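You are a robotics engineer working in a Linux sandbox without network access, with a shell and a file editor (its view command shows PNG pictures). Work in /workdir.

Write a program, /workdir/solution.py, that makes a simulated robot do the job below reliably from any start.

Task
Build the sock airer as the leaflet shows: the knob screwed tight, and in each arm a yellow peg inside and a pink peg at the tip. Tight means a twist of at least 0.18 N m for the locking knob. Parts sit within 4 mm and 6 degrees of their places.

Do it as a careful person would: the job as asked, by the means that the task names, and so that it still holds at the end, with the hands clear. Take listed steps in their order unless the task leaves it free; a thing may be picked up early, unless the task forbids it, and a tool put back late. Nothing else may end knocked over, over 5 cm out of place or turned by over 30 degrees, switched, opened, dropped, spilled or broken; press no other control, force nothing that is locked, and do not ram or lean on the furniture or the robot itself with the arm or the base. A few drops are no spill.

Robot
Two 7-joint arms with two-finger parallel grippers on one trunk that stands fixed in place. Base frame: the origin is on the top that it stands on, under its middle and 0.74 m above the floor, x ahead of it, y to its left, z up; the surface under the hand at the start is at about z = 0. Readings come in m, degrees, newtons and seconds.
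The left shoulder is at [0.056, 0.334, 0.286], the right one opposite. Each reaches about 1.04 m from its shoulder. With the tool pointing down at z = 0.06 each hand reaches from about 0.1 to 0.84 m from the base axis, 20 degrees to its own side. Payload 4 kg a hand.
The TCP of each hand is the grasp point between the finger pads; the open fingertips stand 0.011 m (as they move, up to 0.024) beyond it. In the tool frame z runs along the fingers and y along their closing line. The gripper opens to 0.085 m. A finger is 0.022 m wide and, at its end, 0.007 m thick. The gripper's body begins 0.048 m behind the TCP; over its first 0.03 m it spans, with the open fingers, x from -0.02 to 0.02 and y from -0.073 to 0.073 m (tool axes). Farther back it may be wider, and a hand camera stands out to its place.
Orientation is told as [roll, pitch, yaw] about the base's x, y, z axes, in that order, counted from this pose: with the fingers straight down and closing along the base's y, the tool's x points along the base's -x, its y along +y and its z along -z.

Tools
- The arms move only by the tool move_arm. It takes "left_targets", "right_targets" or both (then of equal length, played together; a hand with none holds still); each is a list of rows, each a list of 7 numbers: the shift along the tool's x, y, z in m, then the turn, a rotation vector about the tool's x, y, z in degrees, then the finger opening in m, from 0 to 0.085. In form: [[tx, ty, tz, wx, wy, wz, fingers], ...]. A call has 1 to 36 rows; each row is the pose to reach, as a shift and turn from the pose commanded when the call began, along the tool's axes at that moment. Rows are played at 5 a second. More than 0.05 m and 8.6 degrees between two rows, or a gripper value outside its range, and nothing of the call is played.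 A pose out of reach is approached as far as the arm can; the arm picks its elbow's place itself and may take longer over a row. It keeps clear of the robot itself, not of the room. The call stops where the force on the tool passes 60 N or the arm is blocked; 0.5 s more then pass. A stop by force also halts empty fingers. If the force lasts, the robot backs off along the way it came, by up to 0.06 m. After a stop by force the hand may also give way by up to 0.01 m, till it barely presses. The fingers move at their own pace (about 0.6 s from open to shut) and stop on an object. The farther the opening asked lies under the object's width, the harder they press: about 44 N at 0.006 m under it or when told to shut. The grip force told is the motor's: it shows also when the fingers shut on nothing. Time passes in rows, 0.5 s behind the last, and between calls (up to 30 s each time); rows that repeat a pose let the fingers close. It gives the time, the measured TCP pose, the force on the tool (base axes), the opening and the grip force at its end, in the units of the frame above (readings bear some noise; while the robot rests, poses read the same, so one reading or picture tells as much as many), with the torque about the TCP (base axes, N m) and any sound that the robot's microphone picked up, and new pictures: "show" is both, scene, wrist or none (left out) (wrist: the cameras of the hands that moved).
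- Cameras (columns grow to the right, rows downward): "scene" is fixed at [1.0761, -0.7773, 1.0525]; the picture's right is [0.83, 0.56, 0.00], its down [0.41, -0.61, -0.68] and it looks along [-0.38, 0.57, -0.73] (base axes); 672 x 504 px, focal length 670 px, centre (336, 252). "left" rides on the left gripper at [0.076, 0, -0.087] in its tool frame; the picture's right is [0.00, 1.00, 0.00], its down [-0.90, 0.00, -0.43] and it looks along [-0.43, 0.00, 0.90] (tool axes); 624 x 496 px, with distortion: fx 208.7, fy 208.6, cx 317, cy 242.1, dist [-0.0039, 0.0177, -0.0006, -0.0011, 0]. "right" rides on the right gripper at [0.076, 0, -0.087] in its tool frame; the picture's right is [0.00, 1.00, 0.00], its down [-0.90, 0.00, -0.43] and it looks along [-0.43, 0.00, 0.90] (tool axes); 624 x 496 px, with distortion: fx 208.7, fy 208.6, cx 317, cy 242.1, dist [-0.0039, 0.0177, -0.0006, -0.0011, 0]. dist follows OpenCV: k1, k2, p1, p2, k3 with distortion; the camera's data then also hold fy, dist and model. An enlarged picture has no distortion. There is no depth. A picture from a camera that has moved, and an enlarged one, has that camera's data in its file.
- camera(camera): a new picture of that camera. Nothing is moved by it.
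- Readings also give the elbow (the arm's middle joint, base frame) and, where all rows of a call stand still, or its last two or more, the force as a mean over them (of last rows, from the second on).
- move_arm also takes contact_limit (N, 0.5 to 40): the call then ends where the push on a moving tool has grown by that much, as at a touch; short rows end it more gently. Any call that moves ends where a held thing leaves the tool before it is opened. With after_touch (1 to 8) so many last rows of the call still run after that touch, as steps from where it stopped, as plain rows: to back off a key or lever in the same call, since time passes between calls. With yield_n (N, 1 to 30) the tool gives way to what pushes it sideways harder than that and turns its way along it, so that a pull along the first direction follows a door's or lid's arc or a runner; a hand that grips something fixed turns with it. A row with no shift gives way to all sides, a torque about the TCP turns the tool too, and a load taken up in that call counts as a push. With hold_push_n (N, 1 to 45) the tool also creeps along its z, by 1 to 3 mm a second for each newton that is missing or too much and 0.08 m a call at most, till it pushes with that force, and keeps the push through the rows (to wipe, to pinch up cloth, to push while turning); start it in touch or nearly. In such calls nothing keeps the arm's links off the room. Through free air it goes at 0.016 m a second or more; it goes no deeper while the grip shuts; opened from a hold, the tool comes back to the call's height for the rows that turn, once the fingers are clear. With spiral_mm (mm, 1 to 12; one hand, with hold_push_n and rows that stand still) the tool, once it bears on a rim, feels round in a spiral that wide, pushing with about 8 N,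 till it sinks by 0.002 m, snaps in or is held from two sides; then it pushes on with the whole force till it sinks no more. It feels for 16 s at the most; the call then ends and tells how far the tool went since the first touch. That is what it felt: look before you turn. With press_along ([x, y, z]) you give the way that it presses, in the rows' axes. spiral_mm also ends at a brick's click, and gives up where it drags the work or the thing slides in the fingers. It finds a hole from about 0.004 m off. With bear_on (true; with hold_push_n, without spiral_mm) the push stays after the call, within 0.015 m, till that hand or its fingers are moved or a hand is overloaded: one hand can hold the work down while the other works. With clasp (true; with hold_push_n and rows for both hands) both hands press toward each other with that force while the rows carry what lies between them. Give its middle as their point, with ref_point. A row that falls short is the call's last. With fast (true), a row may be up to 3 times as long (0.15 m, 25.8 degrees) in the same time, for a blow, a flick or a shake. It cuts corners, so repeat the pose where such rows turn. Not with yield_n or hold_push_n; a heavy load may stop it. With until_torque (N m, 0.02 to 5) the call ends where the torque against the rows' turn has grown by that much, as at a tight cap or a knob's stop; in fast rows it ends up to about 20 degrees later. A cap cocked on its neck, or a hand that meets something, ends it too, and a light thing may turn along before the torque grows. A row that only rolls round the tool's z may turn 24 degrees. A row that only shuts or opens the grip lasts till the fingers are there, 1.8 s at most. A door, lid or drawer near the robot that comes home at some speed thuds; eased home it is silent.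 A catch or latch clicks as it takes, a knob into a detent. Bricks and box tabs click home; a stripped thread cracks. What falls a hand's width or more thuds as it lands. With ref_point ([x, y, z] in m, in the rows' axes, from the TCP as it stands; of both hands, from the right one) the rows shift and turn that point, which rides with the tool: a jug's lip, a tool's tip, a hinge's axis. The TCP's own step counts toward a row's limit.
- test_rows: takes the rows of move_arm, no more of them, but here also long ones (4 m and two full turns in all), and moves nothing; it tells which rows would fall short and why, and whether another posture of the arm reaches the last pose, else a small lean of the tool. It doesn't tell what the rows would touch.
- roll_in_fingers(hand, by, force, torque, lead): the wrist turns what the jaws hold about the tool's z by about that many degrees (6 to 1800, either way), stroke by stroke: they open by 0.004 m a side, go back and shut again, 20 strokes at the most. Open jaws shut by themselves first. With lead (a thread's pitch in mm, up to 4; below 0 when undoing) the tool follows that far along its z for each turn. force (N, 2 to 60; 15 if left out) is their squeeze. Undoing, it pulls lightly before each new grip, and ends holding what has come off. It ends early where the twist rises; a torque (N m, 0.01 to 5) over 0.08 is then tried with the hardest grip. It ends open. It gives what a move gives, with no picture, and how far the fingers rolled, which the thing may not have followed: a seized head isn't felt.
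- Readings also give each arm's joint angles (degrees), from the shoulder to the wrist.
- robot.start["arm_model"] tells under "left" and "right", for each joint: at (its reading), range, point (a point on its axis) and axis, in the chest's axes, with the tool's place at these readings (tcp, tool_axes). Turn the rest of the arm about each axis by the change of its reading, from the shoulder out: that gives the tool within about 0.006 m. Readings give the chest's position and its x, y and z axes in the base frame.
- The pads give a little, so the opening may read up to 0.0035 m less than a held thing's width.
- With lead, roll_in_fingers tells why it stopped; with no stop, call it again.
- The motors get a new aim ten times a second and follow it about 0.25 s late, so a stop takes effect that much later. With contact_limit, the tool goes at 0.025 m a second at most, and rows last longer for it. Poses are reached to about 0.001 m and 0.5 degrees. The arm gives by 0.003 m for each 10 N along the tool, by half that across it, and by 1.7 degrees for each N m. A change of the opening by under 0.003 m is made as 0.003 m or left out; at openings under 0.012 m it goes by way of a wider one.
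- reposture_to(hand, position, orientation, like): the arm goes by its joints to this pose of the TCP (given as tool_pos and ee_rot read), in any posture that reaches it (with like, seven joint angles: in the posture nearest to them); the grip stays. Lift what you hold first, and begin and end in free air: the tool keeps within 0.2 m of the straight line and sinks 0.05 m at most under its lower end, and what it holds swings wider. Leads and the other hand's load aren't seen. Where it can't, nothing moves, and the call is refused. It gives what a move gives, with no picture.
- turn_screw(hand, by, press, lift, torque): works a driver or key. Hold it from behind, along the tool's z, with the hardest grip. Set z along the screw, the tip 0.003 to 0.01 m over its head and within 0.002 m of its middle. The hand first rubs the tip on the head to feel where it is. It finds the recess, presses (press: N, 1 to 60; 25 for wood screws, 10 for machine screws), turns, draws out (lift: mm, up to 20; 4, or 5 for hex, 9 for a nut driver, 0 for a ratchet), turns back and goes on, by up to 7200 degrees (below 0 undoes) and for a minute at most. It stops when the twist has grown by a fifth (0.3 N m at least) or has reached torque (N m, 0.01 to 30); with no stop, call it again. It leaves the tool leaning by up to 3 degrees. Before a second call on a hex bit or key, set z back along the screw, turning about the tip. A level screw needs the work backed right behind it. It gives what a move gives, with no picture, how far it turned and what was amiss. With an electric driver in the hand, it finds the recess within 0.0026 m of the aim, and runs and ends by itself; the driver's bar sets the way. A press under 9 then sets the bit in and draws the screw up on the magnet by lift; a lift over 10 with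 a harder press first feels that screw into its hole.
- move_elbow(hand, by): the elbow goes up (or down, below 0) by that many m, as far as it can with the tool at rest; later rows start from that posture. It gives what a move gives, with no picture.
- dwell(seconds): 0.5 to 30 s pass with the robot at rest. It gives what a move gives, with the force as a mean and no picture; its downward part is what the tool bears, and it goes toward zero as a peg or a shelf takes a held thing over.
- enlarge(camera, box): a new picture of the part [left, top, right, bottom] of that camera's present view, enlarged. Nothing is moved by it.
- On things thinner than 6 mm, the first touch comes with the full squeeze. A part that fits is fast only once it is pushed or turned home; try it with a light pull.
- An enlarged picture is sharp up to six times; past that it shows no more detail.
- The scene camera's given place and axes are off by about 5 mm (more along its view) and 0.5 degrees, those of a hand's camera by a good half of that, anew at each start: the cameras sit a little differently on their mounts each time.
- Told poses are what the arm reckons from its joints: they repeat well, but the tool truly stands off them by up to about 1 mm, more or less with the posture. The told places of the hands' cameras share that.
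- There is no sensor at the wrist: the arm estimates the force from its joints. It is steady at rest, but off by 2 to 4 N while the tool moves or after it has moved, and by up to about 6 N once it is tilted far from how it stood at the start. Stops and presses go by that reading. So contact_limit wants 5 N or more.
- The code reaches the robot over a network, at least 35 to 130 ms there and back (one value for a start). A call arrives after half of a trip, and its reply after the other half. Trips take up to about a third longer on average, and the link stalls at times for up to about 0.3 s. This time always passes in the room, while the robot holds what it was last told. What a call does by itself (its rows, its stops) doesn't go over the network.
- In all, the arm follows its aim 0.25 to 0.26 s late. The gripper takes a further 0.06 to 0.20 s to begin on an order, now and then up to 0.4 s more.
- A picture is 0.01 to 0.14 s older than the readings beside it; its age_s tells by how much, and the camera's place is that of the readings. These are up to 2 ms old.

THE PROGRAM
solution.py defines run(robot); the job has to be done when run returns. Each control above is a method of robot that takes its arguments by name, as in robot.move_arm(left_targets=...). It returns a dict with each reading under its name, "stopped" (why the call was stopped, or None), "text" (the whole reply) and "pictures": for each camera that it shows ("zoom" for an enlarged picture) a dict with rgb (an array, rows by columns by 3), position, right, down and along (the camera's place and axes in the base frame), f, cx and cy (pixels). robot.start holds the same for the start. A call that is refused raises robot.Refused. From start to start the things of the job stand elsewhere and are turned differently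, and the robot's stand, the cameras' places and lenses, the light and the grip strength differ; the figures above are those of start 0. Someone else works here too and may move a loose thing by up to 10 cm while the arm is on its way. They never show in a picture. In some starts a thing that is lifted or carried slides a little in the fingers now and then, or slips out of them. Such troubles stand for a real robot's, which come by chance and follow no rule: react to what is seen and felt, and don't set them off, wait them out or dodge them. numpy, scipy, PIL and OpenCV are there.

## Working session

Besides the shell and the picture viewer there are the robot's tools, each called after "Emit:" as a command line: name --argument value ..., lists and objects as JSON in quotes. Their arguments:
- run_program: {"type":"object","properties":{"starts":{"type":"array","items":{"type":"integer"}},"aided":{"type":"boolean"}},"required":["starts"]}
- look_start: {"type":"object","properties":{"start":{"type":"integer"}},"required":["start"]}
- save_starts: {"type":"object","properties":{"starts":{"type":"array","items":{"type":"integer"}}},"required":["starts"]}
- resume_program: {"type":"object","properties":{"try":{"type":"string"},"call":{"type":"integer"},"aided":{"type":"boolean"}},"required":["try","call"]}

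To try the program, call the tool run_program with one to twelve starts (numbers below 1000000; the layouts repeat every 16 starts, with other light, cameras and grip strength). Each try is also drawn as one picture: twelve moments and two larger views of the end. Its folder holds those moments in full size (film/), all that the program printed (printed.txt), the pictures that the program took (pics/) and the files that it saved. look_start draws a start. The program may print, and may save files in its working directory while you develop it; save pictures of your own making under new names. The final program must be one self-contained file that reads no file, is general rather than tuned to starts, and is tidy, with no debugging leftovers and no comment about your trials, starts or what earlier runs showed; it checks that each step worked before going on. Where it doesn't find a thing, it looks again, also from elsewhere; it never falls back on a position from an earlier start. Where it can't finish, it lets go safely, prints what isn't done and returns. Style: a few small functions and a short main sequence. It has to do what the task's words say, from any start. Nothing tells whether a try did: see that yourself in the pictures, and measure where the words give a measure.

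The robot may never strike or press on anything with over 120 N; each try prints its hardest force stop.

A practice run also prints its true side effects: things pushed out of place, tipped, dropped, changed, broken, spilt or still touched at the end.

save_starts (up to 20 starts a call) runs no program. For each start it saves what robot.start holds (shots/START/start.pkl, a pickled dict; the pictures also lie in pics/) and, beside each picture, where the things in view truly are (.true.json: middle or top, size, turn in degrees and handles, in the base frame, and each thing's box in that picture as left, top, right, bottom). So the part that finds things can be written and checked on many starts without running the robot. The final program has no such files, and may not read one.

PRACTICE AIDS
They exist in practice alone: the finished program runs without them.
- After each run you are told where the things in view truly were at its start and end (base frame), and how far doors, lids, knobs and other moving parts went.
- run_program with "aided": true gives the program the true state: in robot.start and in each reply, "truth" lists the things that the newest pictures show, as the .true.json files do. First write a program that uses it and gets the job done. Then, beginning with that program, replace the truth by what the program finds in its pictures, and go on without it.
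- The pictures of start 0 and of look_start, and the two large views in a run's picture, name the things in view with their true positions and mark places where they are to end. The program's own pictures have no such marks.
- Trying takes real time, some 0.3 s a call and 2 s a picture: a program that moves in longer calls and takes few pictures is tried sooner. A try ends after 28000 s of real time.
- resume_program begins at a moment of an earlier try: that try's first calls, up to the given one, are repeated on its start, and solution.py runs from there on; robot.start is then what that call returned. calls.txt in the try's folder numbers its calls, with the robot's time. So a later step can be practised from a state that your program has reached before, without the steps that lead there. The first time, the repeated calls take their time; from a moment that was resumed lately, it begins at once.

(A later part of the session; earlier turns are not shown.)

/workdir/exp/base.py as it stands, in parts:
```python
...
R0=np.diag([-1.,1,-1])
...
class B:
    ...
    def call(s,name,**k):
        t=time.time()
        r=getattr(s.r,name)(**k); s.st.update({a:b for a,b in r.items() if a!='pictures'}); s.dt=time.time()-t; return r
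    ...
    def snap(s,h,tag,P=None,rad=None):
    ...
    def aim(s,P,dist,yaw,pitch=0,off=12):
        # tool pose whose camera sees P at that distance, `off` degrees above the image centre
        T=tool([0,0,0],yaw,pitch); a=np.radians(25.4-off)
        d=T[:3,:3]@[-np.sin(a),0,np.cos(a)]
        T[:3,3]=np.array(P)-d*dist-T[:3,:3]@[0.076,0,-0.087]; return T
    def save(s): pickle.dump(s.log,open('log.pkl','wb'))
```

```bash
mkdir -p /workdir/src; cd /workdir; cat > src/10_geometry.py <<'E'
# ---------------------------------------------------------------- rigid motions

def turn(axis, degrees):
    """Rotation matrix about an axis."""
    return cv2.Rodrigues(unit(axis) * np.radians(degrees))[0]


def rotvec(R):
    return Rotation.from_matrix(R).as_rotvec()


def unit(v):
    v = np.asarray(v, float)
    return v / np.maximum(np.linalg.norm(v, axis=-1, keepdims=True), 1e-12)


def pose(position=(0, 0, 0), R=np.eye(3)):
    T = np.eye(4)
    T[:3, :3], T[:3, 3] = R, position
    return T


def upright(position, yaw=0.0):
    return pose(position, turn(Z, yaw))


def inverse(T):
    return pose(-T[:3, :3].T @ T[:3, 3], T[:3, :3].T)


def apply(T, points):
    return np.asarray(points) @ T[:3, :3].T + T[:3, 3]


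def shifted(T, by):
    """The pose moved by a vector of the base frame."""
    return pose(T[:3, 3] + by, T[:3, :3])


def nudged(T, x):
    """The pose shifted by x[:3] and turned about its own origin by x[3:], in base axes."""
    return pose(T[:3, 3] + x[:3], cv2.Rodrigues(np.array(x[3:], float))[0] @ T[:3, :3])


def difference(A, B):
    """The nudge that takes pose B to pose A."""
    return np.r_[A[:3, 3] - B[:3, 3], rotvec(A[:3, :3] @ B[:3, :3].T)]


def gap(A, B):
    """Distance in metres and angle in degrees between two poses."""
    x = difference(A, B)
    return np.linalg.norm(x[:3]), np.degrees(np.linalg.norm(x[3:]))


def yaw_of(T):
    return np.degrees(np.arctan2(T[1, 0], T[0, 0]))


def tilt_of(T):
    return np.degrees(np.arccos(np.clip(T[2, 2], -1, 1)))


# ---------------------------------------------------------------- solids

class Solid:
    """A union of convex pieces, each given by its corners in mm, with points along its edges.

    Rims are the outlines of holes in a flat face, counter-clockwise as seen from outside.
    """

    def __init__(self, pieces, rims=(), step=2.0):
        self.corners = [np.asarray(piece, float) * MM for piece in pieces]
        hulls = [ConvexHull(c) for c in self.corners]
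        planes = [np.unique(h.equations.round(6), axis=0) for h in hulls]
        self.planes = np.vstack(planes)
        self.first_plane = np.cumsum([0] + [len(p) for p in planes[:-1]])
        every = np.vstack(self.corners)
        self.middle = (every.min(0) + every.max(0)) / 2
        self.radius = np.linalg.norm(every - self.middle, axis=1).max()
        edges = [e for h in hulls for e in hull_edges(h)]
        edges += [e for rim in rims for e in rim_edges(np.asarray(rim, float) * MM)]
        rows = []
        for a, b, n1, n2 in edges:
            length = np.linalg.norm(b - a)
            count = int(np.ceil(length / (step * MM)))
            rows += [np.r_[a + (b - a) * (k + 0.5) / count, (b - a) / count, n1, n2] for k in range(count)]
        points, along, n1, n2 = np.split(np.array(rows), 4, axis=1)
        side = 0.2 * MM * unit(n1 - n2) - 0.05 * MM * unit(n1 + n2)
        lift = 0.1 * MM * unit(n1 + n2)
        buried = [self.distance(points + d) < 0 for d in (lift, lift + side, lift - side)]
        keep = ~np.any(buried, axis=0)
        if len(rims):
            keep[-sum(int(np.ceil(np.linalg.norm(b - a) / (step * MM))) for a, b, _, _ in edges[-sum(map(len, rims)):]):] = True
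        self.points, self.along, self.n1, self.n2 = points[keep], along[keep], n1[keep], n2[keep]
        self.sharp = np.sum(self.n1 * self.n2, axis=1) < np.cos(np.radians(38))

    def distance(self, points):
        """Signed distance of points from the solid; outside it is a lower bound."""
        height = points @ self.planes[:, :3].T + self.planes[:, 3]
        return np.maximum.reduceat(height, self.first_plane, axis=1).min(axis=1)

    def hides(self, points, eye, margin=0.0):
        """Whether the solid, grown by a margin, lies between each point and the eye."""
        height = points @ self.planes[:, :3].T + self.planes[:, 3] - margin
        slope = (eye - points) @ self.planes[:, :3].T
        crossing = -height / np.where(np.abs(slope) < 1e-12, 1e-12, slope)
        enter = np.maximum.reduceat(np.where(slope <= -1e-12, crossing, 0.0), self.first_plane, axis=1)
        leave = np.minimum.reduceat(np.where(slope > -1e-12, crossing, 1.0), self.first_plane, axis=1)
        return np.any(np.minimum(leave, 1.0) > np.maximum(enter, 0.0), axis=1)
E
cat > tmp/dev_engine.py <<'E'
# development copy of the engine in which every edge point remembers its two corners
import cv2, numpy as np, pickle
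from scipy.spatial import ConvexHull
from scipy.spatial.transform import Rotation
from scipy.optimize import least_squares
MM=1e-3; X,Y,Z=np.eye(3)
exec(open('/workdir/src/10_geometry.py').read().split('# ---------------------------------------------------------------- solids')[0])
class Solid:
    def __init__(s,pieces,rims=(),step=1.0):
        s.V=np.vstack(list(pieces)+list(rims))*MM; off=0; E=[];planes=[]
        for pc in pieces:
            h=ConvexHull(np.asarray(pc)*MM); planes.append(np.unique(h.equations.round(6),axis=0))
            for i,(tri,nb) in enumerate(zip(h.simplices,h.neighbors)):
                for k,j in enumerate(nb):
                    n1,n2=h.equations[i,:3],h.equations[j,:3]
                    if i<j and n1@n2<0.99999: a,b=np.delete(tri,k); E.append((a+off,b+off,n1,n2,0))
            off+=len(pc)
        for r in rims:
            r=np.asarray(r,float);n=unit(np.cross(r[1]-r[0],r[2]-r[1]))
            for k in range(len(r)):
                k2=(k+1)%len(r);E.append((off+k,off+k2,n,n,1))
            off+=len(r)
        s.planes=np.vstack(planes);s.first_plane=np.cumsum([0]+[len(p) for p in planes[:-1]])
        rows=[]
        for a,b,n1,n2,rim in E:
            c=int(np.ceil(np.linalg.norm(s.V[a]-s.V[b])/(step*MM)))
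            rows+=[np.r_[a,b,(k+.5)/c,c,rim,n1,n2] for k in range(c)]
        r=np.array(rows);a,b,t,c,rim=r[:,0].astype(int),r[:,1].astype(int),r[:,2:3],r[:,3:4],r[:,4]>0
        P=s.V[a]*(1-t)+s.V[b]*t;n1,n2=r[:,5:8],r[:,8:11]
        keep=rim|((s.distance(P+MM*(.2*n1-.05*n2))>0)&(s.distance(P+MM*(.2*n2-.05*n1))>0))
        s.a,s.b,s.t,s.points,s.along,s.n1,s.n2=a[keep],b[keep],t[keep],P[keep],((s.V[b]-s.V[a])/c)[keep],n1[keep],n2[keep]
        s.sharp=rim[keep]|(np.sum(s.n1*s.n2,1)<np.cos(np.radians(38)))
    def distance(self, points):
        height = points @ self.planes[:, :3].T + self.planes[:, 3]
        return np.maximum.reduceat(height, self.first_plane, axis=1).min(axis=1)
    def hides(self, points, eye, margin=0.0):
        height = points @ self.planes[:, :3].T + self.planes[:, 3] - margin
        slope = (eye - points) @ self.planes[:, :3].T
        crossing = -height / np.where(np.abs(slope) < 1e-12, 1e-12, slope)
        enter = np.maximum.reduceat(np.where(slope <= -1e-12, crossing, 0.0), self.first_plane, axis=1)
        leave = np.minimum.reduceat(np.where(slope > -1e-12, crossing, 1.0), self.first_plane, axis=1)
        return np.any(np.minimum(leave, 1.0) > np.maximum(enter, 0.0), axis=1)
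class View:
    def __init__(s,p,cam):
        s.cam=cam;s.told=pose(p['position'],Rotation.from_matrix(np.c_[p['right'],p['down'],p['along']]).as_matrix());s.T=s.told
        s.f=p['f'];s.c=np.array([p['cx'],p['cy']])-0.5;s.rgb=p['rgb'];s.im=cv2.GaussianBlur(p['rgb'].astype(np.float32),(0,0),0.8)
    def project(s,P,T=None):
        q=apply(inverse(s.T if T is None else T),P);return s.f*q[:,:2]/q[:,2:]+s.c
def visible(S,T,v,occ=()):
    eye=apply(inverse(T),v.T[:3,3]);d=unit(eye-S.points)
    f1,f2=np.sum(d*S.n1,1),np.sum(d*S.n2,1)
    i=np.flatnonzero((f1*f2<0)|(S.sharp&(f1>0.05)&(f2>0.05)))
    i=i[~S.hides(S.points[i],eye,-0.03*MM)]
    for O,TO in occ:
        M=inverse(TO);i=i[~O.hides(apply(M@T,S.points[i]),apply(M,v.T[:3,3]),0.3*MM)]
    uv=v.project(apply(T,S.points[i]));tan=v.project(apply(T,S.points[i]+S.along[i]))-uv
    h,w=v.rgb.shape[:2];ok=(uv[:,0]>4)&(uv[:,0]<w-5)&(uv[:,1]>4)&(uv[:,1]<h-5)
    return i[ok],uv[ok],tan[ok]
def match(S,T,v,sigma,occ=()):
    i,uv,tan=visible(S,T,v,occ)
    if len(i)==0: return i,uv,uv,np.zeros(0),np.zeros(0)
    t=unit(tan);n=np.c_[-t[:,1],t[:,0]];R=int(2.5*sigma+3);o=np.arange(-R-1,R+2)
    prof=0
    for k in(-1.5,0,1.5):
        g=(uv[:,None]+o[None,:,None]*n[:,None]+k*t[:,None]).astype(np.float32)
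        prof=prof+cv2.remap(v.im,g[...,0],g[...,1],cv2.INTER_LINEAR,borderMode=cv2.BORDER_REPLICATE)/3
    g=np.linalg.norm(prof[:,2:]-prof[:,:-2],axis=2)/2;lum=prof[:,1:-1].mean(2)+40
    a,b,c=g[:,:-2],g[:,1:-1],g[:,2:];peak=(b>=a)&(b>c)
    off=o[2:-2]+np.where(peak,.5*(a-c)/np.minimum(a-2*b+c,-1e-6),0)
    rel=b/lum[:,1:-1];st=rel**2/(rel**2+0.03**2)
    sc=peak*st*np.exp(-.5*(off/sigma)**2);k=sc.argmax(1);r=np.arange(len(i))
    return i,uv+n*off[r,k][:,None],n,sc[r,k]*np.minimum(np.linalg.norm(tan,axis=1),6)/6,off[r,k]
def ring(r,z,n=32,ph=0):
    a=np.radians(ph)+np.arange(n)*2*np.pi/n;return np.c_[r*np.cos(a),r*np.sin(a),np.full(n,z)]
def lathe(prof,n=32,ph=0): return np.vstack([ring(r,z,n,ph) for r,z in prof])
def rect(x0,x1,hy,z): return np.array([[x0,-hy,z],[x1,-hy,z],[x1,hy,z],[x0,hy,z]],float)
def spun(P,deg): return P@turn(Z,deg).T
def rounded(x0,x1,hy,z0,z1,r):
    d=np.array([[np.cos(a)*np.cos(e),np.sin(a)*np.cos(e),np.sin(e)] for e in np.radians([0,30,60]) for a in np.radians([0,30,60,90])]+[[0,0,1]])
    return np.vstack([np.array([x-sx*r,sy*(hy-r),z-sz*r])+r*d*[sx,sy,sz] for x,sx in((x0,-1),(x1,1)) for sy in(-1,1) for z,sz in((z0,-1),(z1,1))])
def joint_fit(models,G,free,objs,views,E,sigmas,freecam=True,verbose=True,upr=()):
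    """models: name->fn(G); objs: name->[model,T,[view tags],[occluder names]]"""
    names=list(objs);cams=list(E) if freecam else []
    for sg in sigmas:
        S={m:Solid(*models[m](G)) for m in {o[0] for o in objs.values()}}
        for v in views.values(): v.T=v.told@E[v.cam]
        M=[]
        for nm in names:
            m,T,tags,occ=objs[nm]
            for t in tags: M.append((nm,t,match(S[m],T,views[t],sg,[(S[objs[o][0]],objs[o][1]) for o in occ])))
        def unpack(x):
            g=dict(G);g.update({k:G[k]+x[i] for i,k in enumerate(free)});k=len(free)
            Ts={nm:nudged(objs[nm][1],x[k+6*i:k+6*i+6]*[MM,MM,MM,.01,.01,.01]) for i,nm in enumerate(names)};k+=6*len(names)
            Es=dict(E);Es.update({c:nudged(E[c],x[k+6*i:k+6*i+6]*[MM,MM,MM,.01,.01,.01]) for i,c in enumerate(cams)});k+=6*len(cams)
            J={t:x[k+6*i:k+6*i+6] for i,t in enumerate(views)}
            return g,Ts,Es,J
        jit={t:getattr(v,'jit',np.zeros(6)) for t,v in views.items()}
        def vT(t,Es,J): return nudged(views[t].base@Es[views[t].cam],(jit[t]+J[t])*[MM,MM,MM,.01,.01,.01])
        for v in views.values():
            if not hasattr(v,'base'): v.base=v.told
        def res(x):
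            g,Ts,Es,J=unpack(x);V={}
            for m in S: p,r=models[m](g);V[m]=np.vstack(list(p)+list(r))*MM
            out=[]
            for nm,t,(i,q,n,w,_) in M:
                m=objs[nm][0];s=S[m];P=V[m][s.a[i]]*(1-s.t[i])+V[m][s.b[i]]*s.t[i]
                r=np.sum((views[t].project(apply(Ts[nm],P),vT(t,Es,J))-q)*n,1)
                k=max(sg*.4,.4);out.append(np.sqrt(w)*np.sign(r)*k*np.sqrt(np.log1p((r/k)**2))/max(sg*.3,.5)*.5)
            out.append(x[:len(free)]*.5);out.append(x[len(free):]*.02)
            for t in views: out.append((jit[t]+J[t])/np.array([.2,.2,.2,.07,.07,.07]))
            for nm in upr: out.append(Ts[nm][:2,2]*2000)
            for c in cams: out.append(difference(Es[c],np.eye(4))/np.array([.003]*3+[.005]*3))
            return np.concatenate(out)
        x=least_squares(res,np.zeros(len(free)+6*len(names)+6*len(cams)+6*len(views)),max_nfev=6).x
        g,Ts,Es,J=unpack(x);G.update(g);E.update(Es)
        for nm in names: objs[nm][1]=Ts[nm]
        for t,v in views.items():
            v.jit=jit[t]+J[t]; v.told=nudged(v.base@E[v.cam],v.jit*[MM,MM,MM,.01,.01,.01])@inverse(E[v.cam]); v.T=v.told@E[v.cam]
        if verbose: print(sg,'score',round(np.mean(np.concatenate([m[2][3] for m in M])),3),'med',np.round(np.median(np.abs(np.concatenate([m[2][4] for m in M]))),2),flush=True)
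def overlay(models,G,objs,views,tags,out,cols=3,sc=1):
    S={m:Solid(*models[m](G),step=.5) for m in {o[0] for o in objs.values()}};ims=[]
    for t in tags:
        v=views[t];im=cv2.resize(v.rgb[:,:,::-1],None,fx=sc,fy=sc,interpolation=cv2.INTER_CUBIC)
        for m,T,tg,occ in objs.values():
            if t in tg:
                for u in visible(S[m],T,v,[(S[objs[o][0]],objs[o][1]) for o in occ])[1]: cv2.circle(im,tuple(((u+.5)*sc*16-8).astype(int)),8,(0,0,255) if m!='peg' else(255,0,0),-1,cv2.LINE_AA,4)
        ims.append(im)
    H=max(i.shape[0] for i in ims);W=max(i.shape[1] for i in ims);Mo=np.zeros((-(-len(ims)//cols)*H,cols*W,3),np.uint8)
    for k,i in enumerate(ims): Mo[k//cols*H:k//cols*H+i.shape[0],k%cols*W:k%cols*W+i.shape[1]]=i
    cv2.imwrite(out,Mo)
C30=np.cos(np.pi/6)
def m_stand(g):
    return [lathe([(g['br'],0),(g['br'],g['bh']),(g['br']-2,g['bh']+2),(9,g['bc'])],64),lathe([(g['pr'],10),(g['pr'],g['cz0']+1)],24),lathe([(g['cr'],g['cz0']),(g['cr'],g['cz1'])],24),
      lathe([(g['ha']/C30,g['cz1']-1),(g['ha']/C30,g['hz0']),(g['ha2']/C30,g['hz1'])],6,30),lathe([(g['sr'],g['hz1']-1),(g['sr'],g['sz0']),(g['sr2'],g['sz1'])],24)],[]
def m_hub(g):
    p=[lathe([(g['ca']/C30,0),(g['ca']/C30,g['H'])],6,30)]+[spun(np.vstack([rect(12,g['so'],g['sw'],z) for z in(0,g['H'])]),60*k) for k in range(6)]
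    r=[ring(g['hole']/C30,g['H'],6,30)]+[spun(rect(g['r0'],g['r1'],g['rw'],g['H']),60*k) for k in range(6)]
    r+=[spun(rect(g['q0'],g['q1'],g['qw'],g['qz']),60*k) for k in range(0)]
    return p,r
def m_arm(g):
    o=[(0,g['w0']),(g['xt'],g['w']),(g['xc'],g['w']),(g['L'],g['w1'])]
    bar=np.array([[x,s*y,z] for x,y in o for s in(-1,1) for z in(0,g['t'])])
    ten=np.vstack([rect(g['t0'],g['t1'],g['tw'],1),rect(g['t0'],g['t1'],g['tw'],-g['tz0']),rect(g['t0']+g['tc'],g['t1']-g['tc'],g['tw']-g['tc'],-g['tz1'])])
    rims=[rect(x-g['hl'],x+g['hl'],g['hw'],g['t']) for x in(g['h1'],g['h2'])]
    return [bar,ten],rims+[rect(x-g['hl2'],x+g['hl2'],g['hw2'],0)[::-1] for x in(g['h1'],g['h2'])]
def m_peg(g):
    return [rounded(-g['px'],g['px'],g['py'],0,g['ph'],g['prr']),np.vstack([rect(-g['lx'],g['lx'],g['ly'],1),rect(-g['lx'],g['lx'],g['ly'],-g['lz0']),rect(-g['lx2'],g['lx2'],g['ly2'],-g['lz1'])])],[]
def m_knob(g):
    return [lathe([(g['fr'],0),(g['fr'],g['fh'])],48),lathe([(g['kr'],1),(g['kr'],g['kh0']),(g['kr2'],g['kh1'])],32)],[]
MODELS=dict(stand=m_stand,hub=m_hub,arm=m_arm,peg=m_peg,knob=m_knob)
G0=dict(br=80,bh=6,bc=14,pr=9,cz0=99,cz1=103,cr=15,ha=7.2,ha2=5,hz0=125,hz1=128,sr=4,sr2=3,sz0=153.5,sz1=155,
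 ca=14.8,H=26,so=30,sw=7.7,hole=7.55,r0=16,r1=28.9,rw=6.1,
 w0=7,xt=43,w=9.5,xc=108.5,L=113,w1=4.5,t=10.5,t0=1,t1=12,tw=5,tz0=18,tz1=20.5,tc=1.5,hl=7.2,hw=4.4,hl2=7.2,hw2=4.4,h1=56.5,h2=98.5,
 px=10.5,py=6,ph=14,prr=2,lx=6.7,ly=4,lz0=25,lz1=34,lx2=3.5,ly2=3,fr=26,fh=3,kr=15,kh0=21,kr2=12,kh1=24)
E
cat > tmp/g1.py <<'E'
exec(open('tmp/dev_engine.py').read())
np.set_printoptions(precision=2,suppress=True,linewidth=160)
L=pickle.load(open('runs/003_start12/log.pkl','rb'))
V={e['tag']:View(e['pic'],e['cam']) for e in L if e['cam']=='right' and e['tag']!='tray'}
G=dict(G0);E={'right':np.eye(4)}
st=[t for t in V if t.startswith('stand')];ar=[t for t in V if t.startswith('arm')];sd=[t for t in V if t.startswith('side')]
def armT(c,yaw,roll=0): return pose(c,turn(Z,yaw)@turn(X,roll))@pose([-.0565,0,.005])
objs={'stand':['stand',upright([.505,-.126,0],137),st,[]],'a1':['arm',armT([.591,-.37,.0228],99),ar,[]],'a2':['arm',armT([.546,-.377,.0228],99),ar,[]],
 's':['arm',armT([.502,-.254,.0095],4,-90),sd+['standw0'],[]]}
overlay(MODELS,G,objs,V,['stand0','stand-120','standw0']+ar+sd,'tmp/a.png')
joint_fit(MODELS,G,[],objs,V,E,[25,20,15,10,6],upr=['stand','a1','a2'])
print(difference(E['right'],np.eye(4))*[1e3,1e3,1e3,57,57,57])
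overlay(MODELS,G,objs,V,['stand0','stand-120','standw0']+ar+sd,'tmp/a.png')
pickle.dump((G,objs,V,E),open('tmp/g1.pkl','wb'))
E
time python3 tmp/g1.py
```

```text
25 score 0.453 med 8.09
20 score 0.497 med 1.98
15 score 0.504 med 1.01
10 score 0.498 med 0.95
6 score 0.483 med 0.91
[-1.27  3.01  0.65  0.17 -0.54  0.27]
real	0m12.668s
user	0m19.537s
sys	0m0.447s
```

View /workdir/tmp/a.png

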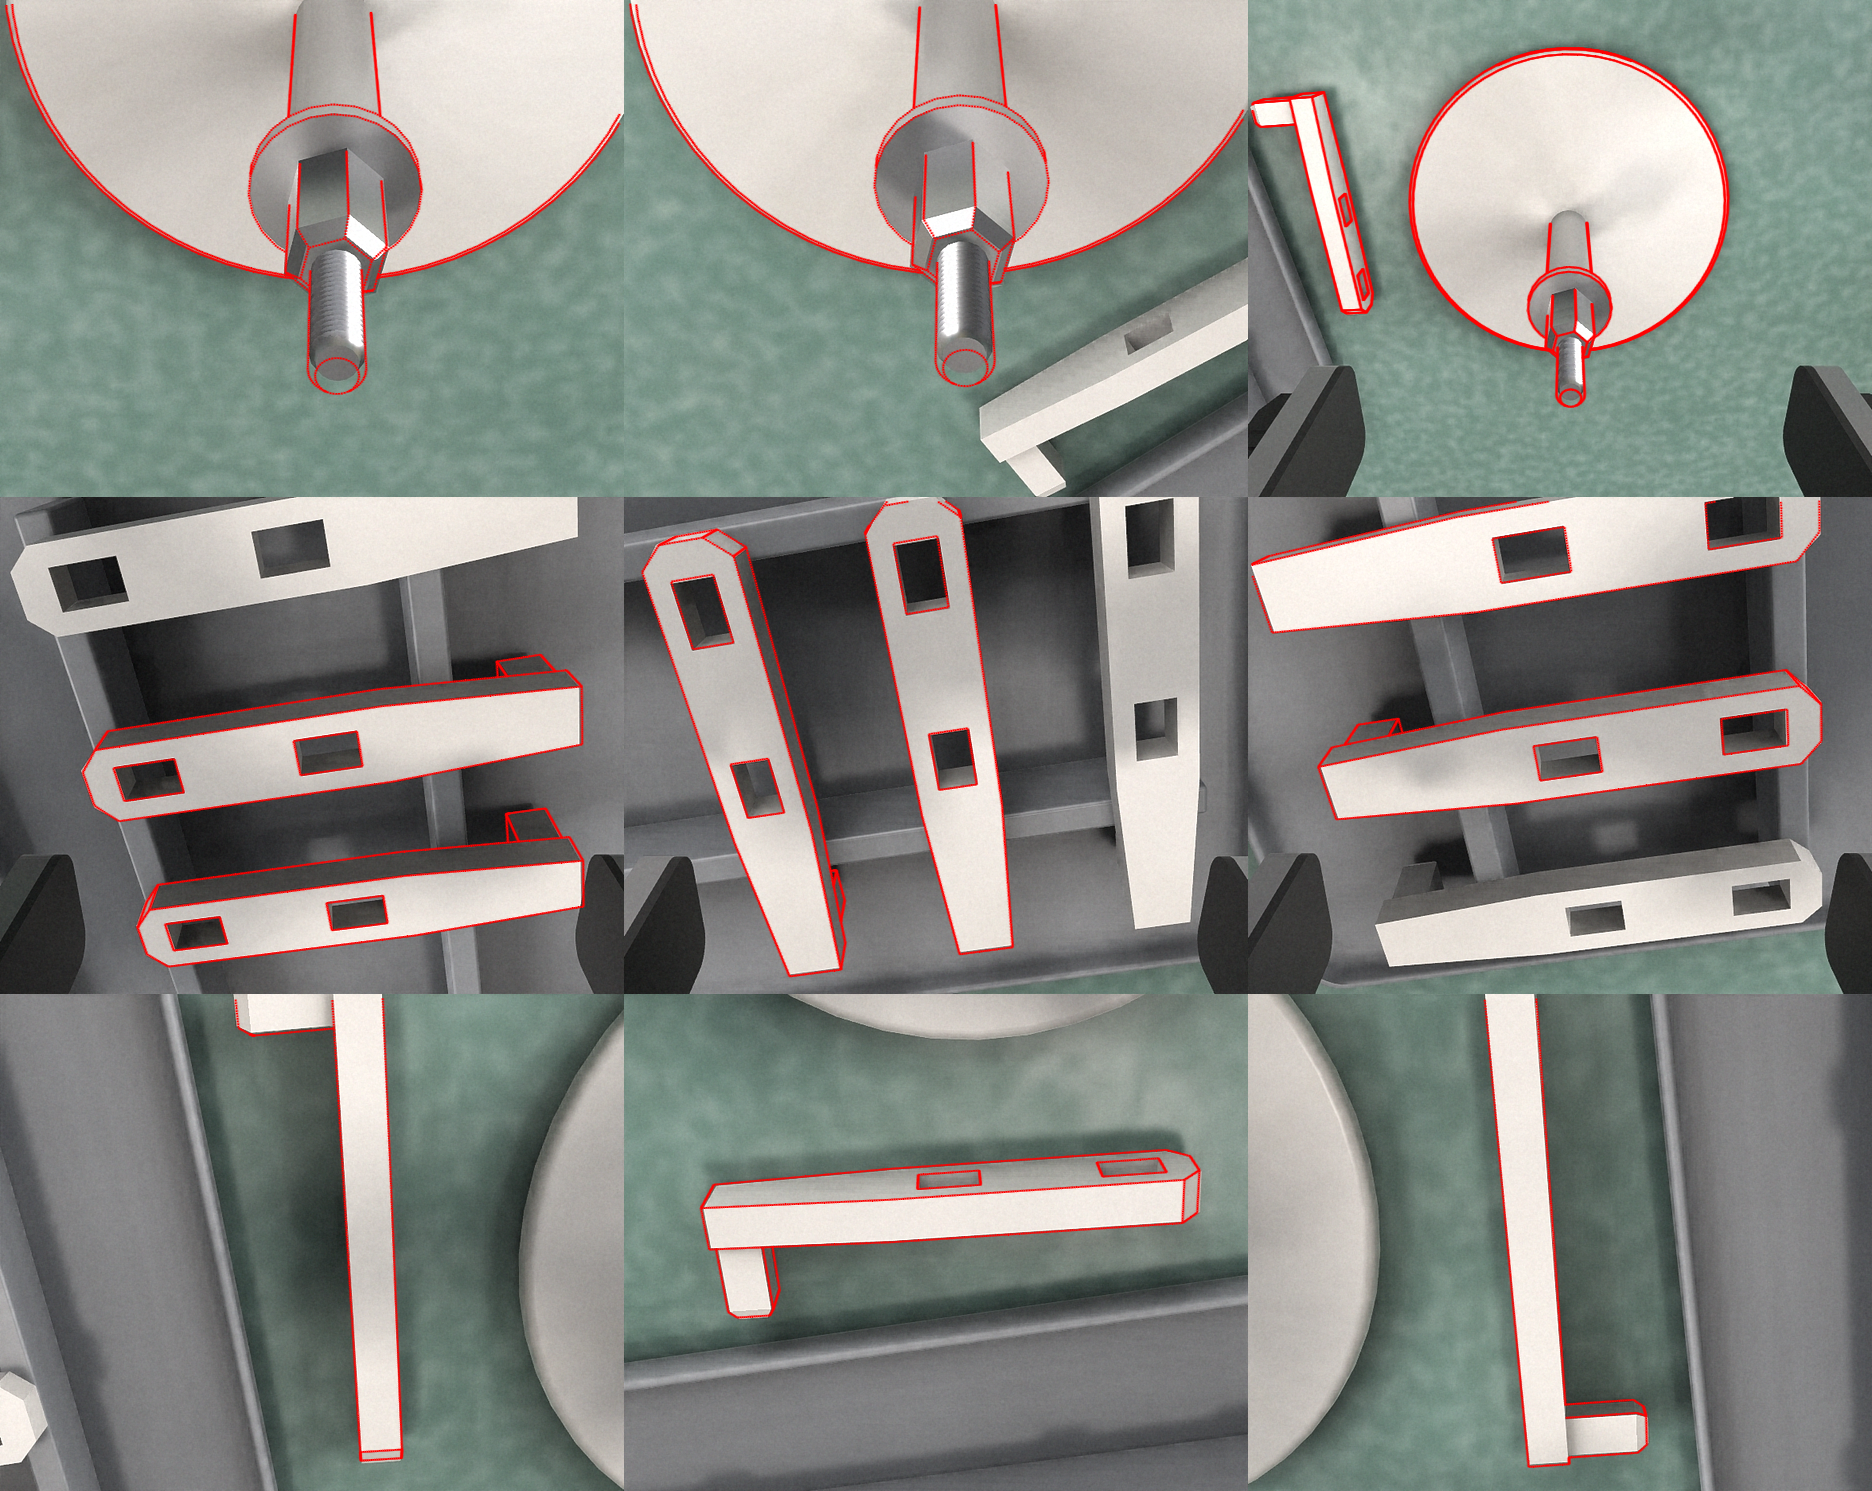

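```bash
cd /workdir; cat > tmp/g2.py <<'E'
exec(open('tmp/dev_engine.py').read())
np.set_printoptions(precision=2,suppress=True,linewidth=160)
G,objs,V,E=pickle.load(open('tmp/g1.pkl','rb'))
G.update(sz1=152.3,sz0=151)
free='br bh pr cz0 cz1 cr ha ha2 hz0 hz1 sr sr2 sz0 sz1 w0 xt w xc L w1 t t0 t1 tw tz0 tz1 tc hl hw h1 h2'.split()
joint_fit(MODELS,G,free,objs,V,E,[6,4,3,2,1.5],upr=['stand','a1','a2'])
print(difference(E['right'],np.eye(4))*[1e3,1e3,1e3,57,57,57])
print({k:round(float(G[k]),2) for k in free})
for n,o in objs.items(): print(n,o[1][:3,3]*1e3,yaw_of(o[1]))
for t,v in V.items(): print(t,v.jit)
L=pickle.load(open('runs/003_start12/log.pkl','rb'))
V2={e['tag']:View(e['pic'],e['cam']) for e in L if e['cam']=='left' and e['tag'][:3] in('hub','peg')}
E2={'left':np.eye(4)}
hb=[t for t in V2 if t.startswith('hub')];pg=[t for t in V2 if t.startswith('peg')]
o2={'hub':['hub',upright([.452,.119,.004],-126),hb,[]],'p1':['peg',upright([.607,.372,.034],-70),pg,[]],'p2':['peg',upright([.556,.369,.034],-77),pg,[]]}
joint_fit(MODELS,G,[],o2,V2,E2,[25,15,10,6],upr=list(o2))
free='ca H so sw hole r0 r1 rw px py ph prr lx ly lz0 lz1 lx2 ly2'.split()
joint_fit(MODELS,G,free,o2,V2,E2,[6,4,3,2,1.5],upr=list(o2))
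print(difference(E2['left'],np.eye(4))*[1e3,1e3,1e3,57,57,57])
print({k:round(float(G[k]),2) for k in free})
for n,o in o2.items(): print(n,o[1][:3,3]*1e3,yaw_of(o[1]))
for t,v in V2.items(): print(t,v.jit)
overlay(MODELS,G,o2,V2,hb+pg,'tmp/a.png')
pickle.dump((G,objs,V,E,o2,V2,E2),open('tmp/g2.pkl','wb'))
E
time python3 tmp/g2.py
```

```text
6 score 0.49 med 0.84
4 score 0.485 med 0.31
3 score 0.474 med 0.25
2 score 0.452 med 0.21
1.5 score 0.435 med 0.16
[-1.46  2.41  0.13  0.   -0.49  0.18]
{'br': 79.91, 'bh': 5.99, 'pr': 8.98, 'cz0': 98.29, 'cz1': 102.36, 'cr': 15.01, 'ha': 7.51, 'ha2': 5.52, 'hz0': 125.42, 'hz1': 128.0, 'sr': 3.98, 'sr2': 3.01, 'sz0': 149.96, 'sz1': 152.02, 'w0': 7.02, 'xt': 41.87, 'w': 9.52, 'xc': 107.75, 'L': 112.76, 'w1': 4.99, 't': 9.98, 't0': 0.91, 't1': 10.97, 'tw': 4.98, 'tz0': 18.14, 'tz1': 21.11, 'tc': 1.42, 'hl': 7.12, 'hw': 4.63, 'h1': 55.92, 'h2': 97.77}
stand [ 506.15 -125.95    4.67] 136.736817603956
a1 [ 600.82 -426.     30.28] 99.01005323497427
a2 [ 555.52 -433.18   30.25] 98.98368169135051
s [ 446.67 -252.23   11.6 ] 3.9725813401918084
stand0 [0.11 0.14 0.04 0.04 0.03 0.02]
standw0 [-0.02  0.19 -0.07 -0.02  0.04  0.03]
stand-60 [-0.09 -0.13  0.02  0.03  0.03 -0.02]
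stand-120 [-0.14 -0.11  0.14  0.03  0.04 -0.01]
standw-120 [-0.15  0.02 -0.02  0.01  0.01 -0.02]
stand-180 [ 0.07  0.04  0.03  0.06  0.04 -0.  ]
stand-240 [ 0.21 -0.25 -0.12  0.03  0.02 -0.01]
arm-180 [ 0.13 -0.13 -0.02 -0.01  0.   -0.  ]
arm-90 [-0.06  0.05 -0.11 -0.   -0.    0.01]
arm0 [-0.07  0.08  0.13  0.04 -0.02  0.01]
side0 [ 0.23  0.07 -0.12  0.02 -0.06  0.04]
side-90 [-0.13  0.05 -0.01  0.06  0.03 -0.04]
side-180 [-0.09 -0.02  0.13 -0.06  0.03 -0.02]
25 score 0.717 med 5.06
15 score 0.731 med 2.07
10 score 0.727 med 1.44
6 score 0.714 med 1.13
6 score 0.728 med 0.91
4 score 0.715 med 0.22
3 score 0.706 med 0.17
2 score 0.694 med 0.15
1.5 score 0.682 med 0.14
[ 0.09 -2.3  -1.01  0.1   0.29 -0.05]
{'ca': 15.26, 'H': 26.08, 'so': 30.85, 'sw': 8.05, 'hole': 7.82, 'r0': 16.26, 'r1': 29.39, 'rw': 6.56, 'px': 10.52, 'py': 5.99, 'ph': 15.11, 'prr': 2.02, 'lx': 6.56, 'ly': 3.99, 'lz0': 24.03, 'lz1': 33.09, 'lx2': 3.58, 'ly2': 2.77}
hub [452.24 118.21  -0.3 ] -126.26585823495425
p1 [607.78 371.08  28.78] -69.81677513720503
p2 [556.16 368.86  28.68] -77.06505594602123
hub0 [-0.02 -0.07  0.   -0.01  0.01 -0.02]
hub60 [-0.05  0.07 -0.04  0.01  0.01  0.01]
hub120 [ 0.06  0.    0.03  0.03 -0.02  0.01]
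peg120 [0.   0.01 0.07 0.01 0.01 0.02]
peg60 [-0.06 -0.05 -0.13 -0.    0.03  0.01]
peg0 [ 0.06  0.03  0.06  0.    0.01 -0.02]
real	0m19.548s
user	0m30.447s
sys	0m0.432s
```

View /workdir/tmp/a.png

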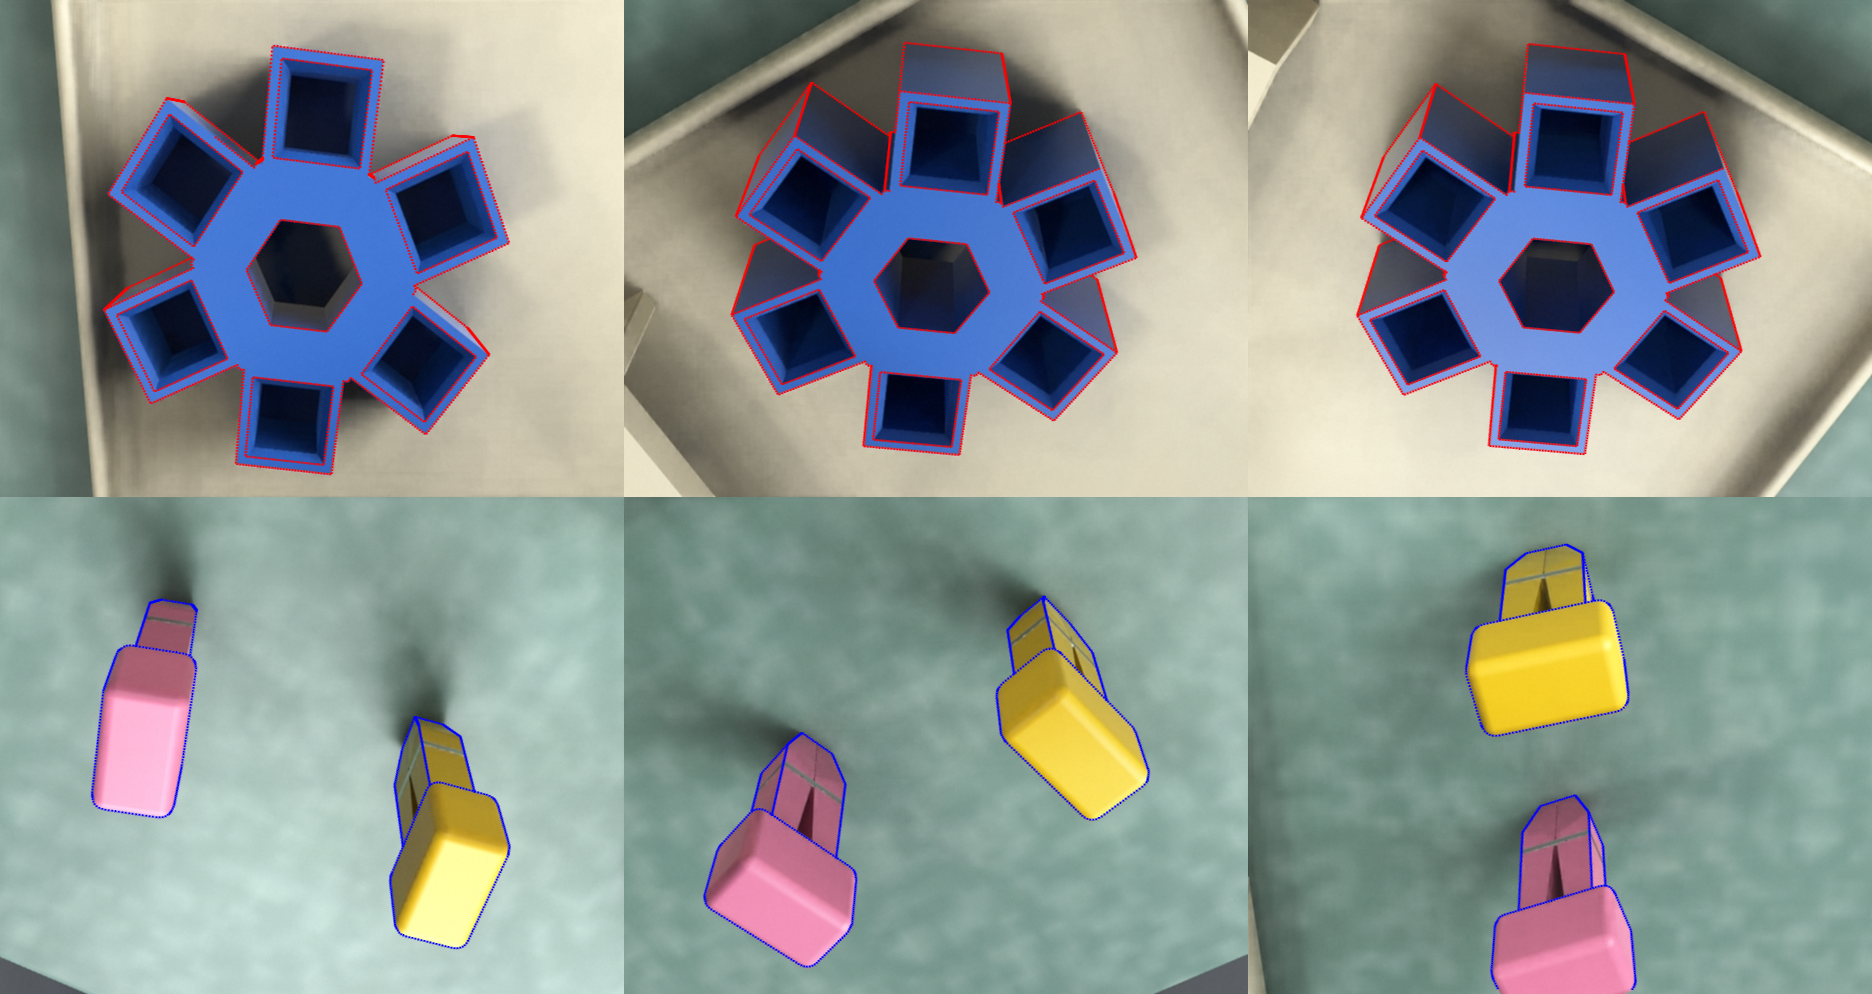

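```bash
cd /workdir; cat > src/30_kinematics.py <<'E'
# ---------------------------------------------------------------- arm kinematics

def turns(axis, radians):
    """Rotation matrices about one axis for an array of angles."""
    K = np.cross(np.eye(3), axis)
    a = np.asarray(radians)[..., None, None]
    return np.eye(3) + np.sin(a) * K + (1 - np.cos(a)) * (K @ K)


class Kinematics:
    """Forward and inverse kinematics of one arm, for many postures at once."""

    def __init__(self, start, side):
        model = start["arm_model"][side]
        chest = pose(start["chest position"], np.array(start["chest axes"]).T)
        self.limit = np.array(model["range"], float)
        self.axes = unit(model["axis"]) @ chest[:3, :3].T
        self.points = apply(chest, model["point"])
        self.tool = chest @ pose(model["tcp"], np.array(model["tool_axes"]).T)
        tool, points, axes = self.forward(-np.array([model["at"]]))
        self.tool, self.points, self.axes = tool[0], points[0], axes[0]
        self.sign = np.sign(self.axes[:, 1] + self.axes[:, 2])
        self.shoulder = np.r_[self.points[0, :2], self.points[1, 2]]
        self.upper, self.fore, self.hand = np.diff([*self.points[[1, 3, 5], 2], self.tool[2, 3]])

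    def forward(self, q):
        """Tool poses, joint places and joint axes for postures in degrees."""
        R, p = np.tile(np.eye(3), (len(q), 1, 1)), np.zeros((len(q), 3))
        points, axes = [], []
        for axis, point, angle in zip(self.axes, self.points, np.radians(q).T):
            points.append(R @ point + p)
            axes.append(R @ axis)
            R = R @ turns(axis, angle)
            p = points[-1] - R @ point
        T = np.tile(np.eye(4), (len(q), 1, 1))
        T[:, :3, :3], T[:, :3, 3] = R, p
        return T @ self.tool, np.stack(points, 1), np.stack(axes, 1)

    def settle(self, q, T, steps=3):
        """Moves postures onto tool poses by the least joint motion, as the robot does."""
        for _ in range(steps):
            now, points, axes = self.forward(q)
            error = np.c_[T[:, :3, 3] - now[:, :3, 3], rotvec(T[:, :3, :3] @ now[:, :3, :3].transpose(0, 2, 1))]
            J = np.concatenate([np.cross(axes, now[:, None, :3, 3] - points), axes], axis=2)
            move = J @ np.linalg.solve(J.transpose(0, 2, 1) @ J + 1e-5 * np.eye(6), error[..., None])
            q = q + np.clip(np.degrees(move[..., 0]), -20, 20)
        return q

    def solve(self, T, swivel):
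        """Postures for tool poses, with the elbow swung from straight up by so many degrees."""
        reach = T[:, :3, 3] - self.hand * T[:, :3, 2] - self.shoulder
        length = np.clip(np.linalg.norm(reach, axis=1, keepdims=True), 0.15, self.upper + self.fore - 0.002)
        u = unit(reach)
        up = unit(Z - u * u[:, 2:])
        out = np.cos(np.radians(swivel))[:, None] * up + np.sin(np.radians(swivel))[:, None] * np.cross(u, up)
        ahead = (self.upper ** 2 - self.fore ** 2 + length ** 2) / (2 * length)
        elbow = ahead * u + np.sqrt(self.upper ** 2 - ahead ** 2) * out
        R, q = np.tile(np.eye(3), (len(T), 1, 1)), []
        for link in (elbow, length * u - elbow, T[:, :3, 2]):
            d = np.einsum("nij,ni->nj", R, unit(link))
            way = np.where(np.sum(d[:, :2] * u[:, :2], axis=1) < -0.1 * np.hypot(d[:, 0], d[:, 1]), -1, 1) if not q else 1
            q += [np.arctan2(way * d[:, 1], way * d[:, 0]), way * np.arccos(np.clip(d[:, 2], -1, 1))]
            R = R @ turns(Z, q[-2]) @ turns(Y, q[-1])
        rest = R.transpose(0, 2, 1) @ T[:, :3, :3] @ self.tool[:3, :3].T
        q.append(np.arctan2(rest[:, 1, 0], rest[:, 0, 0]))
        return self.settle(np.degrees(np.stack(q, 1)) * self.sign, T)

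    def margin(self, q, T):
        """Degrees that postures keep from the joints' ends; negative where the pose is missed."""
        missed = np.linalg.norm(self.forward(q)[0][:, :3, 3] - T[:, :3, 3], axis=1) > 0.002
        room = np.minimum(q - self.limit[:, 0], self.limit[:, 1] - q)
        room[:, 3] = np.minimum(room[:, 3], q[:, 3] - 14)
        return np.where(missed, -90.0, room.min(axis=1))
E
python3 - <<'E'
s=open('/workdir/src/10_geometry.py').read().split('# ---------------------------------------------------------------- solids')[0]
hdr='''import cv2, numpy as np
from scipy.spatial.transform import Rotation
MM=1e-3; X,Y,Z=np.eye(3)
'''
open('/workdir/exp/kin.py','w').write(hdr+s+open('/workdir/src/30_kinematics.py').read())
E
cat > exp/e2.py <<'E'
def run(robot):
    b=B(robot); K={h:Kinematics(robot.start,h) for h in('left','right')}
    def rep(h,T,sw=None):
        sw=np.arange(-80,81,10.) if sw is None else np.array([sw],float)
        Ts=np.tile(T,(len(sw),1,1)); q=K[h].solve(Ts,sw); m=K[h].margin(q,Ts)
        i=np.argmax(np.minimum(m,15)-abs(sw)*.1); q0=np.array(b.st[h+'_joint angles']); t0=b.st['time']
        try:
            r=b.call('reposture_to',hand=h,position=T[:3,3].tolist(),orientation=Rot.from_matrix(T[:3,:3]@R0).as_euler('xyz',degrees=True).tolist(),like=q[i].tolist())
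        except robot.Refused as e:
            print('refused',e);return
        print('rep',h,T[:3,3].round(3),'sw',sw[i],'m',m[i].round(),'dq',(q[i]-q0).round(),'qerr',(q[i]-b.st[h+'_joint angles']).round(),'perr',(difference(b.T(h),T)*[1e3,1e3,1e3,57,57,57]).round(1),'dt',round(b.st['time']-t0,1),round(b.dt,1),r['stopped'],r['text'][:0])
        return r
    side=lambda p:pose(p,np.c_[Z,X,Y])
    # trays from above
    for yaw,p in((0,[.55,-.36,.2]),(-90,[.55,-.4,.2]),(-180,[.48,-.36,.2])):
        rep('right',tool(p,yaw)); b.snap('right',f'atray{yaw}',[.53,-.38,.01],.21)
    for yaw,p in((0,[.55,.2,.2]),(90,[.53,.25,.2]),(180,[.48,.2,.2])):
        rep('left',tool(p,yaw)); b.snap('left',f'ptray{yaw}',[.53,.2,.01],.21); b.snap('left',f'lw{yaw}')
    rep('right',tool([.5,-.25,.3],-180)); b.snap('right','leaf1')
    rep('right',tool([.55,-.1,.3],-180,-25)); b.snap('right','leaf2')
    Kn=[.478,.362,.012]
    for yaw,pit in((180,-25),(90,-25),(0,0)):
        rep('left',b.aim(Kn,.19,yaw,pit,0)); b.snap('left',f'knob{yaw}',Kn,.04)
    r=rep('right',side([.5,-.15,.3])); print(r['text'])
    for yaw in(90,0):
        rep('left',tool([.5,.15,.2],yaw))
        b.snap('right',f'gw{yaw}',[.5,.15,.32],.24)
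        for op in ((.085,.05,.025,.012) if yaw==90 else (.012,)):
            b.move('left',b.T('left'),op,hold=2); b.snap('right',f'g{yaw}_{op}',[.5,.15,.25],.11)
    # how near may the hands come
    rep('left',tool([.5,.1,.28],90))
    b.move('right',b.T('right'),0.03,hold=2)
    for y in(.0,.03,.05,.06,.07,.08):
        print(y,robot.test_rows(right_targets=[[-.04,0,y+.15,0,0,0,.03]])['text'])
    for z in(.0,.02,.04,.06):
        print('under',z,robot.test_rows(right_targets=[[-.12+z,0,.25,0,0,0,.03]])['text'])
    b.save()
E
cat exp/base.py exp/kin.py exp/e2.py > solution.py
python3 - <<'E'
import pickle,sys
exec(open('/workdir/exp/base.py').read());exec(open('/workdir/exp/kin.py').read())
st=pickle.load(open('/workdir/shots/12/start.pkl','rb'))
for h in('left','right'):
    K=Kinematics(st,h);T=pose(st[h+'_tool_pos'],R0)
    sw=np.arange(-80,81,20.);Ts=np.tile(T,(len(sw),1,1));q=K.solve(Ts,sw);print(K.sign,K.upper,K.fore,K.hand);print(np.c_[sw,q,K.margin(q,Ts)].round())
p=st['pictures']['left'];R=np.c_[p['right'],p['down'],p['along']]
L={e['tag']:e['pic'] for e in pickle.load(open('/workdir/runs/003_start12/log.pkl','rb'))}
p=L['w0'];d=np.c_[p['right'],p['down'],p['along']]@[(300-317)/208.7,(130-242)/208.7,1];print(p['position']+d*(.012-p['position'][2])/d[2])
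E
```

```text
[-1.  1.  1.  1.  1.  1.  1.] 0.4208330978639581 0.31435153382842906 0.3095006075224245
[[ -80.  -40.   56. -107.   92.   54.  103.  119.   14.]
 [ -60.  -44.   44.  -94.   92.   44.   91.  130.   26.]
 [ -40.  -43.   33.  -78.   92.   32.   82.  142.   33.]
 [ -20.  -33.   21.  -53.   92.   17.   75.  158.   17.]
 [   0.    5.   13.    0.   94.   -0.   73.  175.   -0.]
 [  20.   46.   18.   54.   95.  -15.   75. -169.    6.]
 [  40.   58.   29.   82.   95.  -29.   82. -153.   22.]
 [  60.   59.   41.   99.   95.  -41.   92. -139.   25.]
 [  80.   55.   54.  112.   95.  -51.  104. -128.   13.]]
[ 1.  1. -1.  1. -1.  1. -1.] 0.42074798087666393 0.3143862268114186 0.30950004803197984
[[ -80.   74.   55.  109.   90.  -53.  105. -153.   12.]
 [ -60.   77.   43.   94.   90.  -43.   93. -164.   11.]
 [ -40.   74.   31.   75.   90.  -30.   83. -177.   -2.]
 [ -20.   60.   21.   47.   90.  -16.   76.  169.    6.]
 [   0.   27.   18.    0.   88.   -0.   74.  153.   22.]
 [  20.   -4.   24.  -46.   87.   17.   76.  136.   39.]
 [  40.  -15.   34.  -72.   87.   33.   83.  122.   34.]
 [  60.  -17.   46.  -90.   87.   46.   92.  110.   25.]
 [  80.  -15.   57. -105.   87.   57.  104.  100.   13.]]
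[0.4807927 0.3584663 0.012    ]
```

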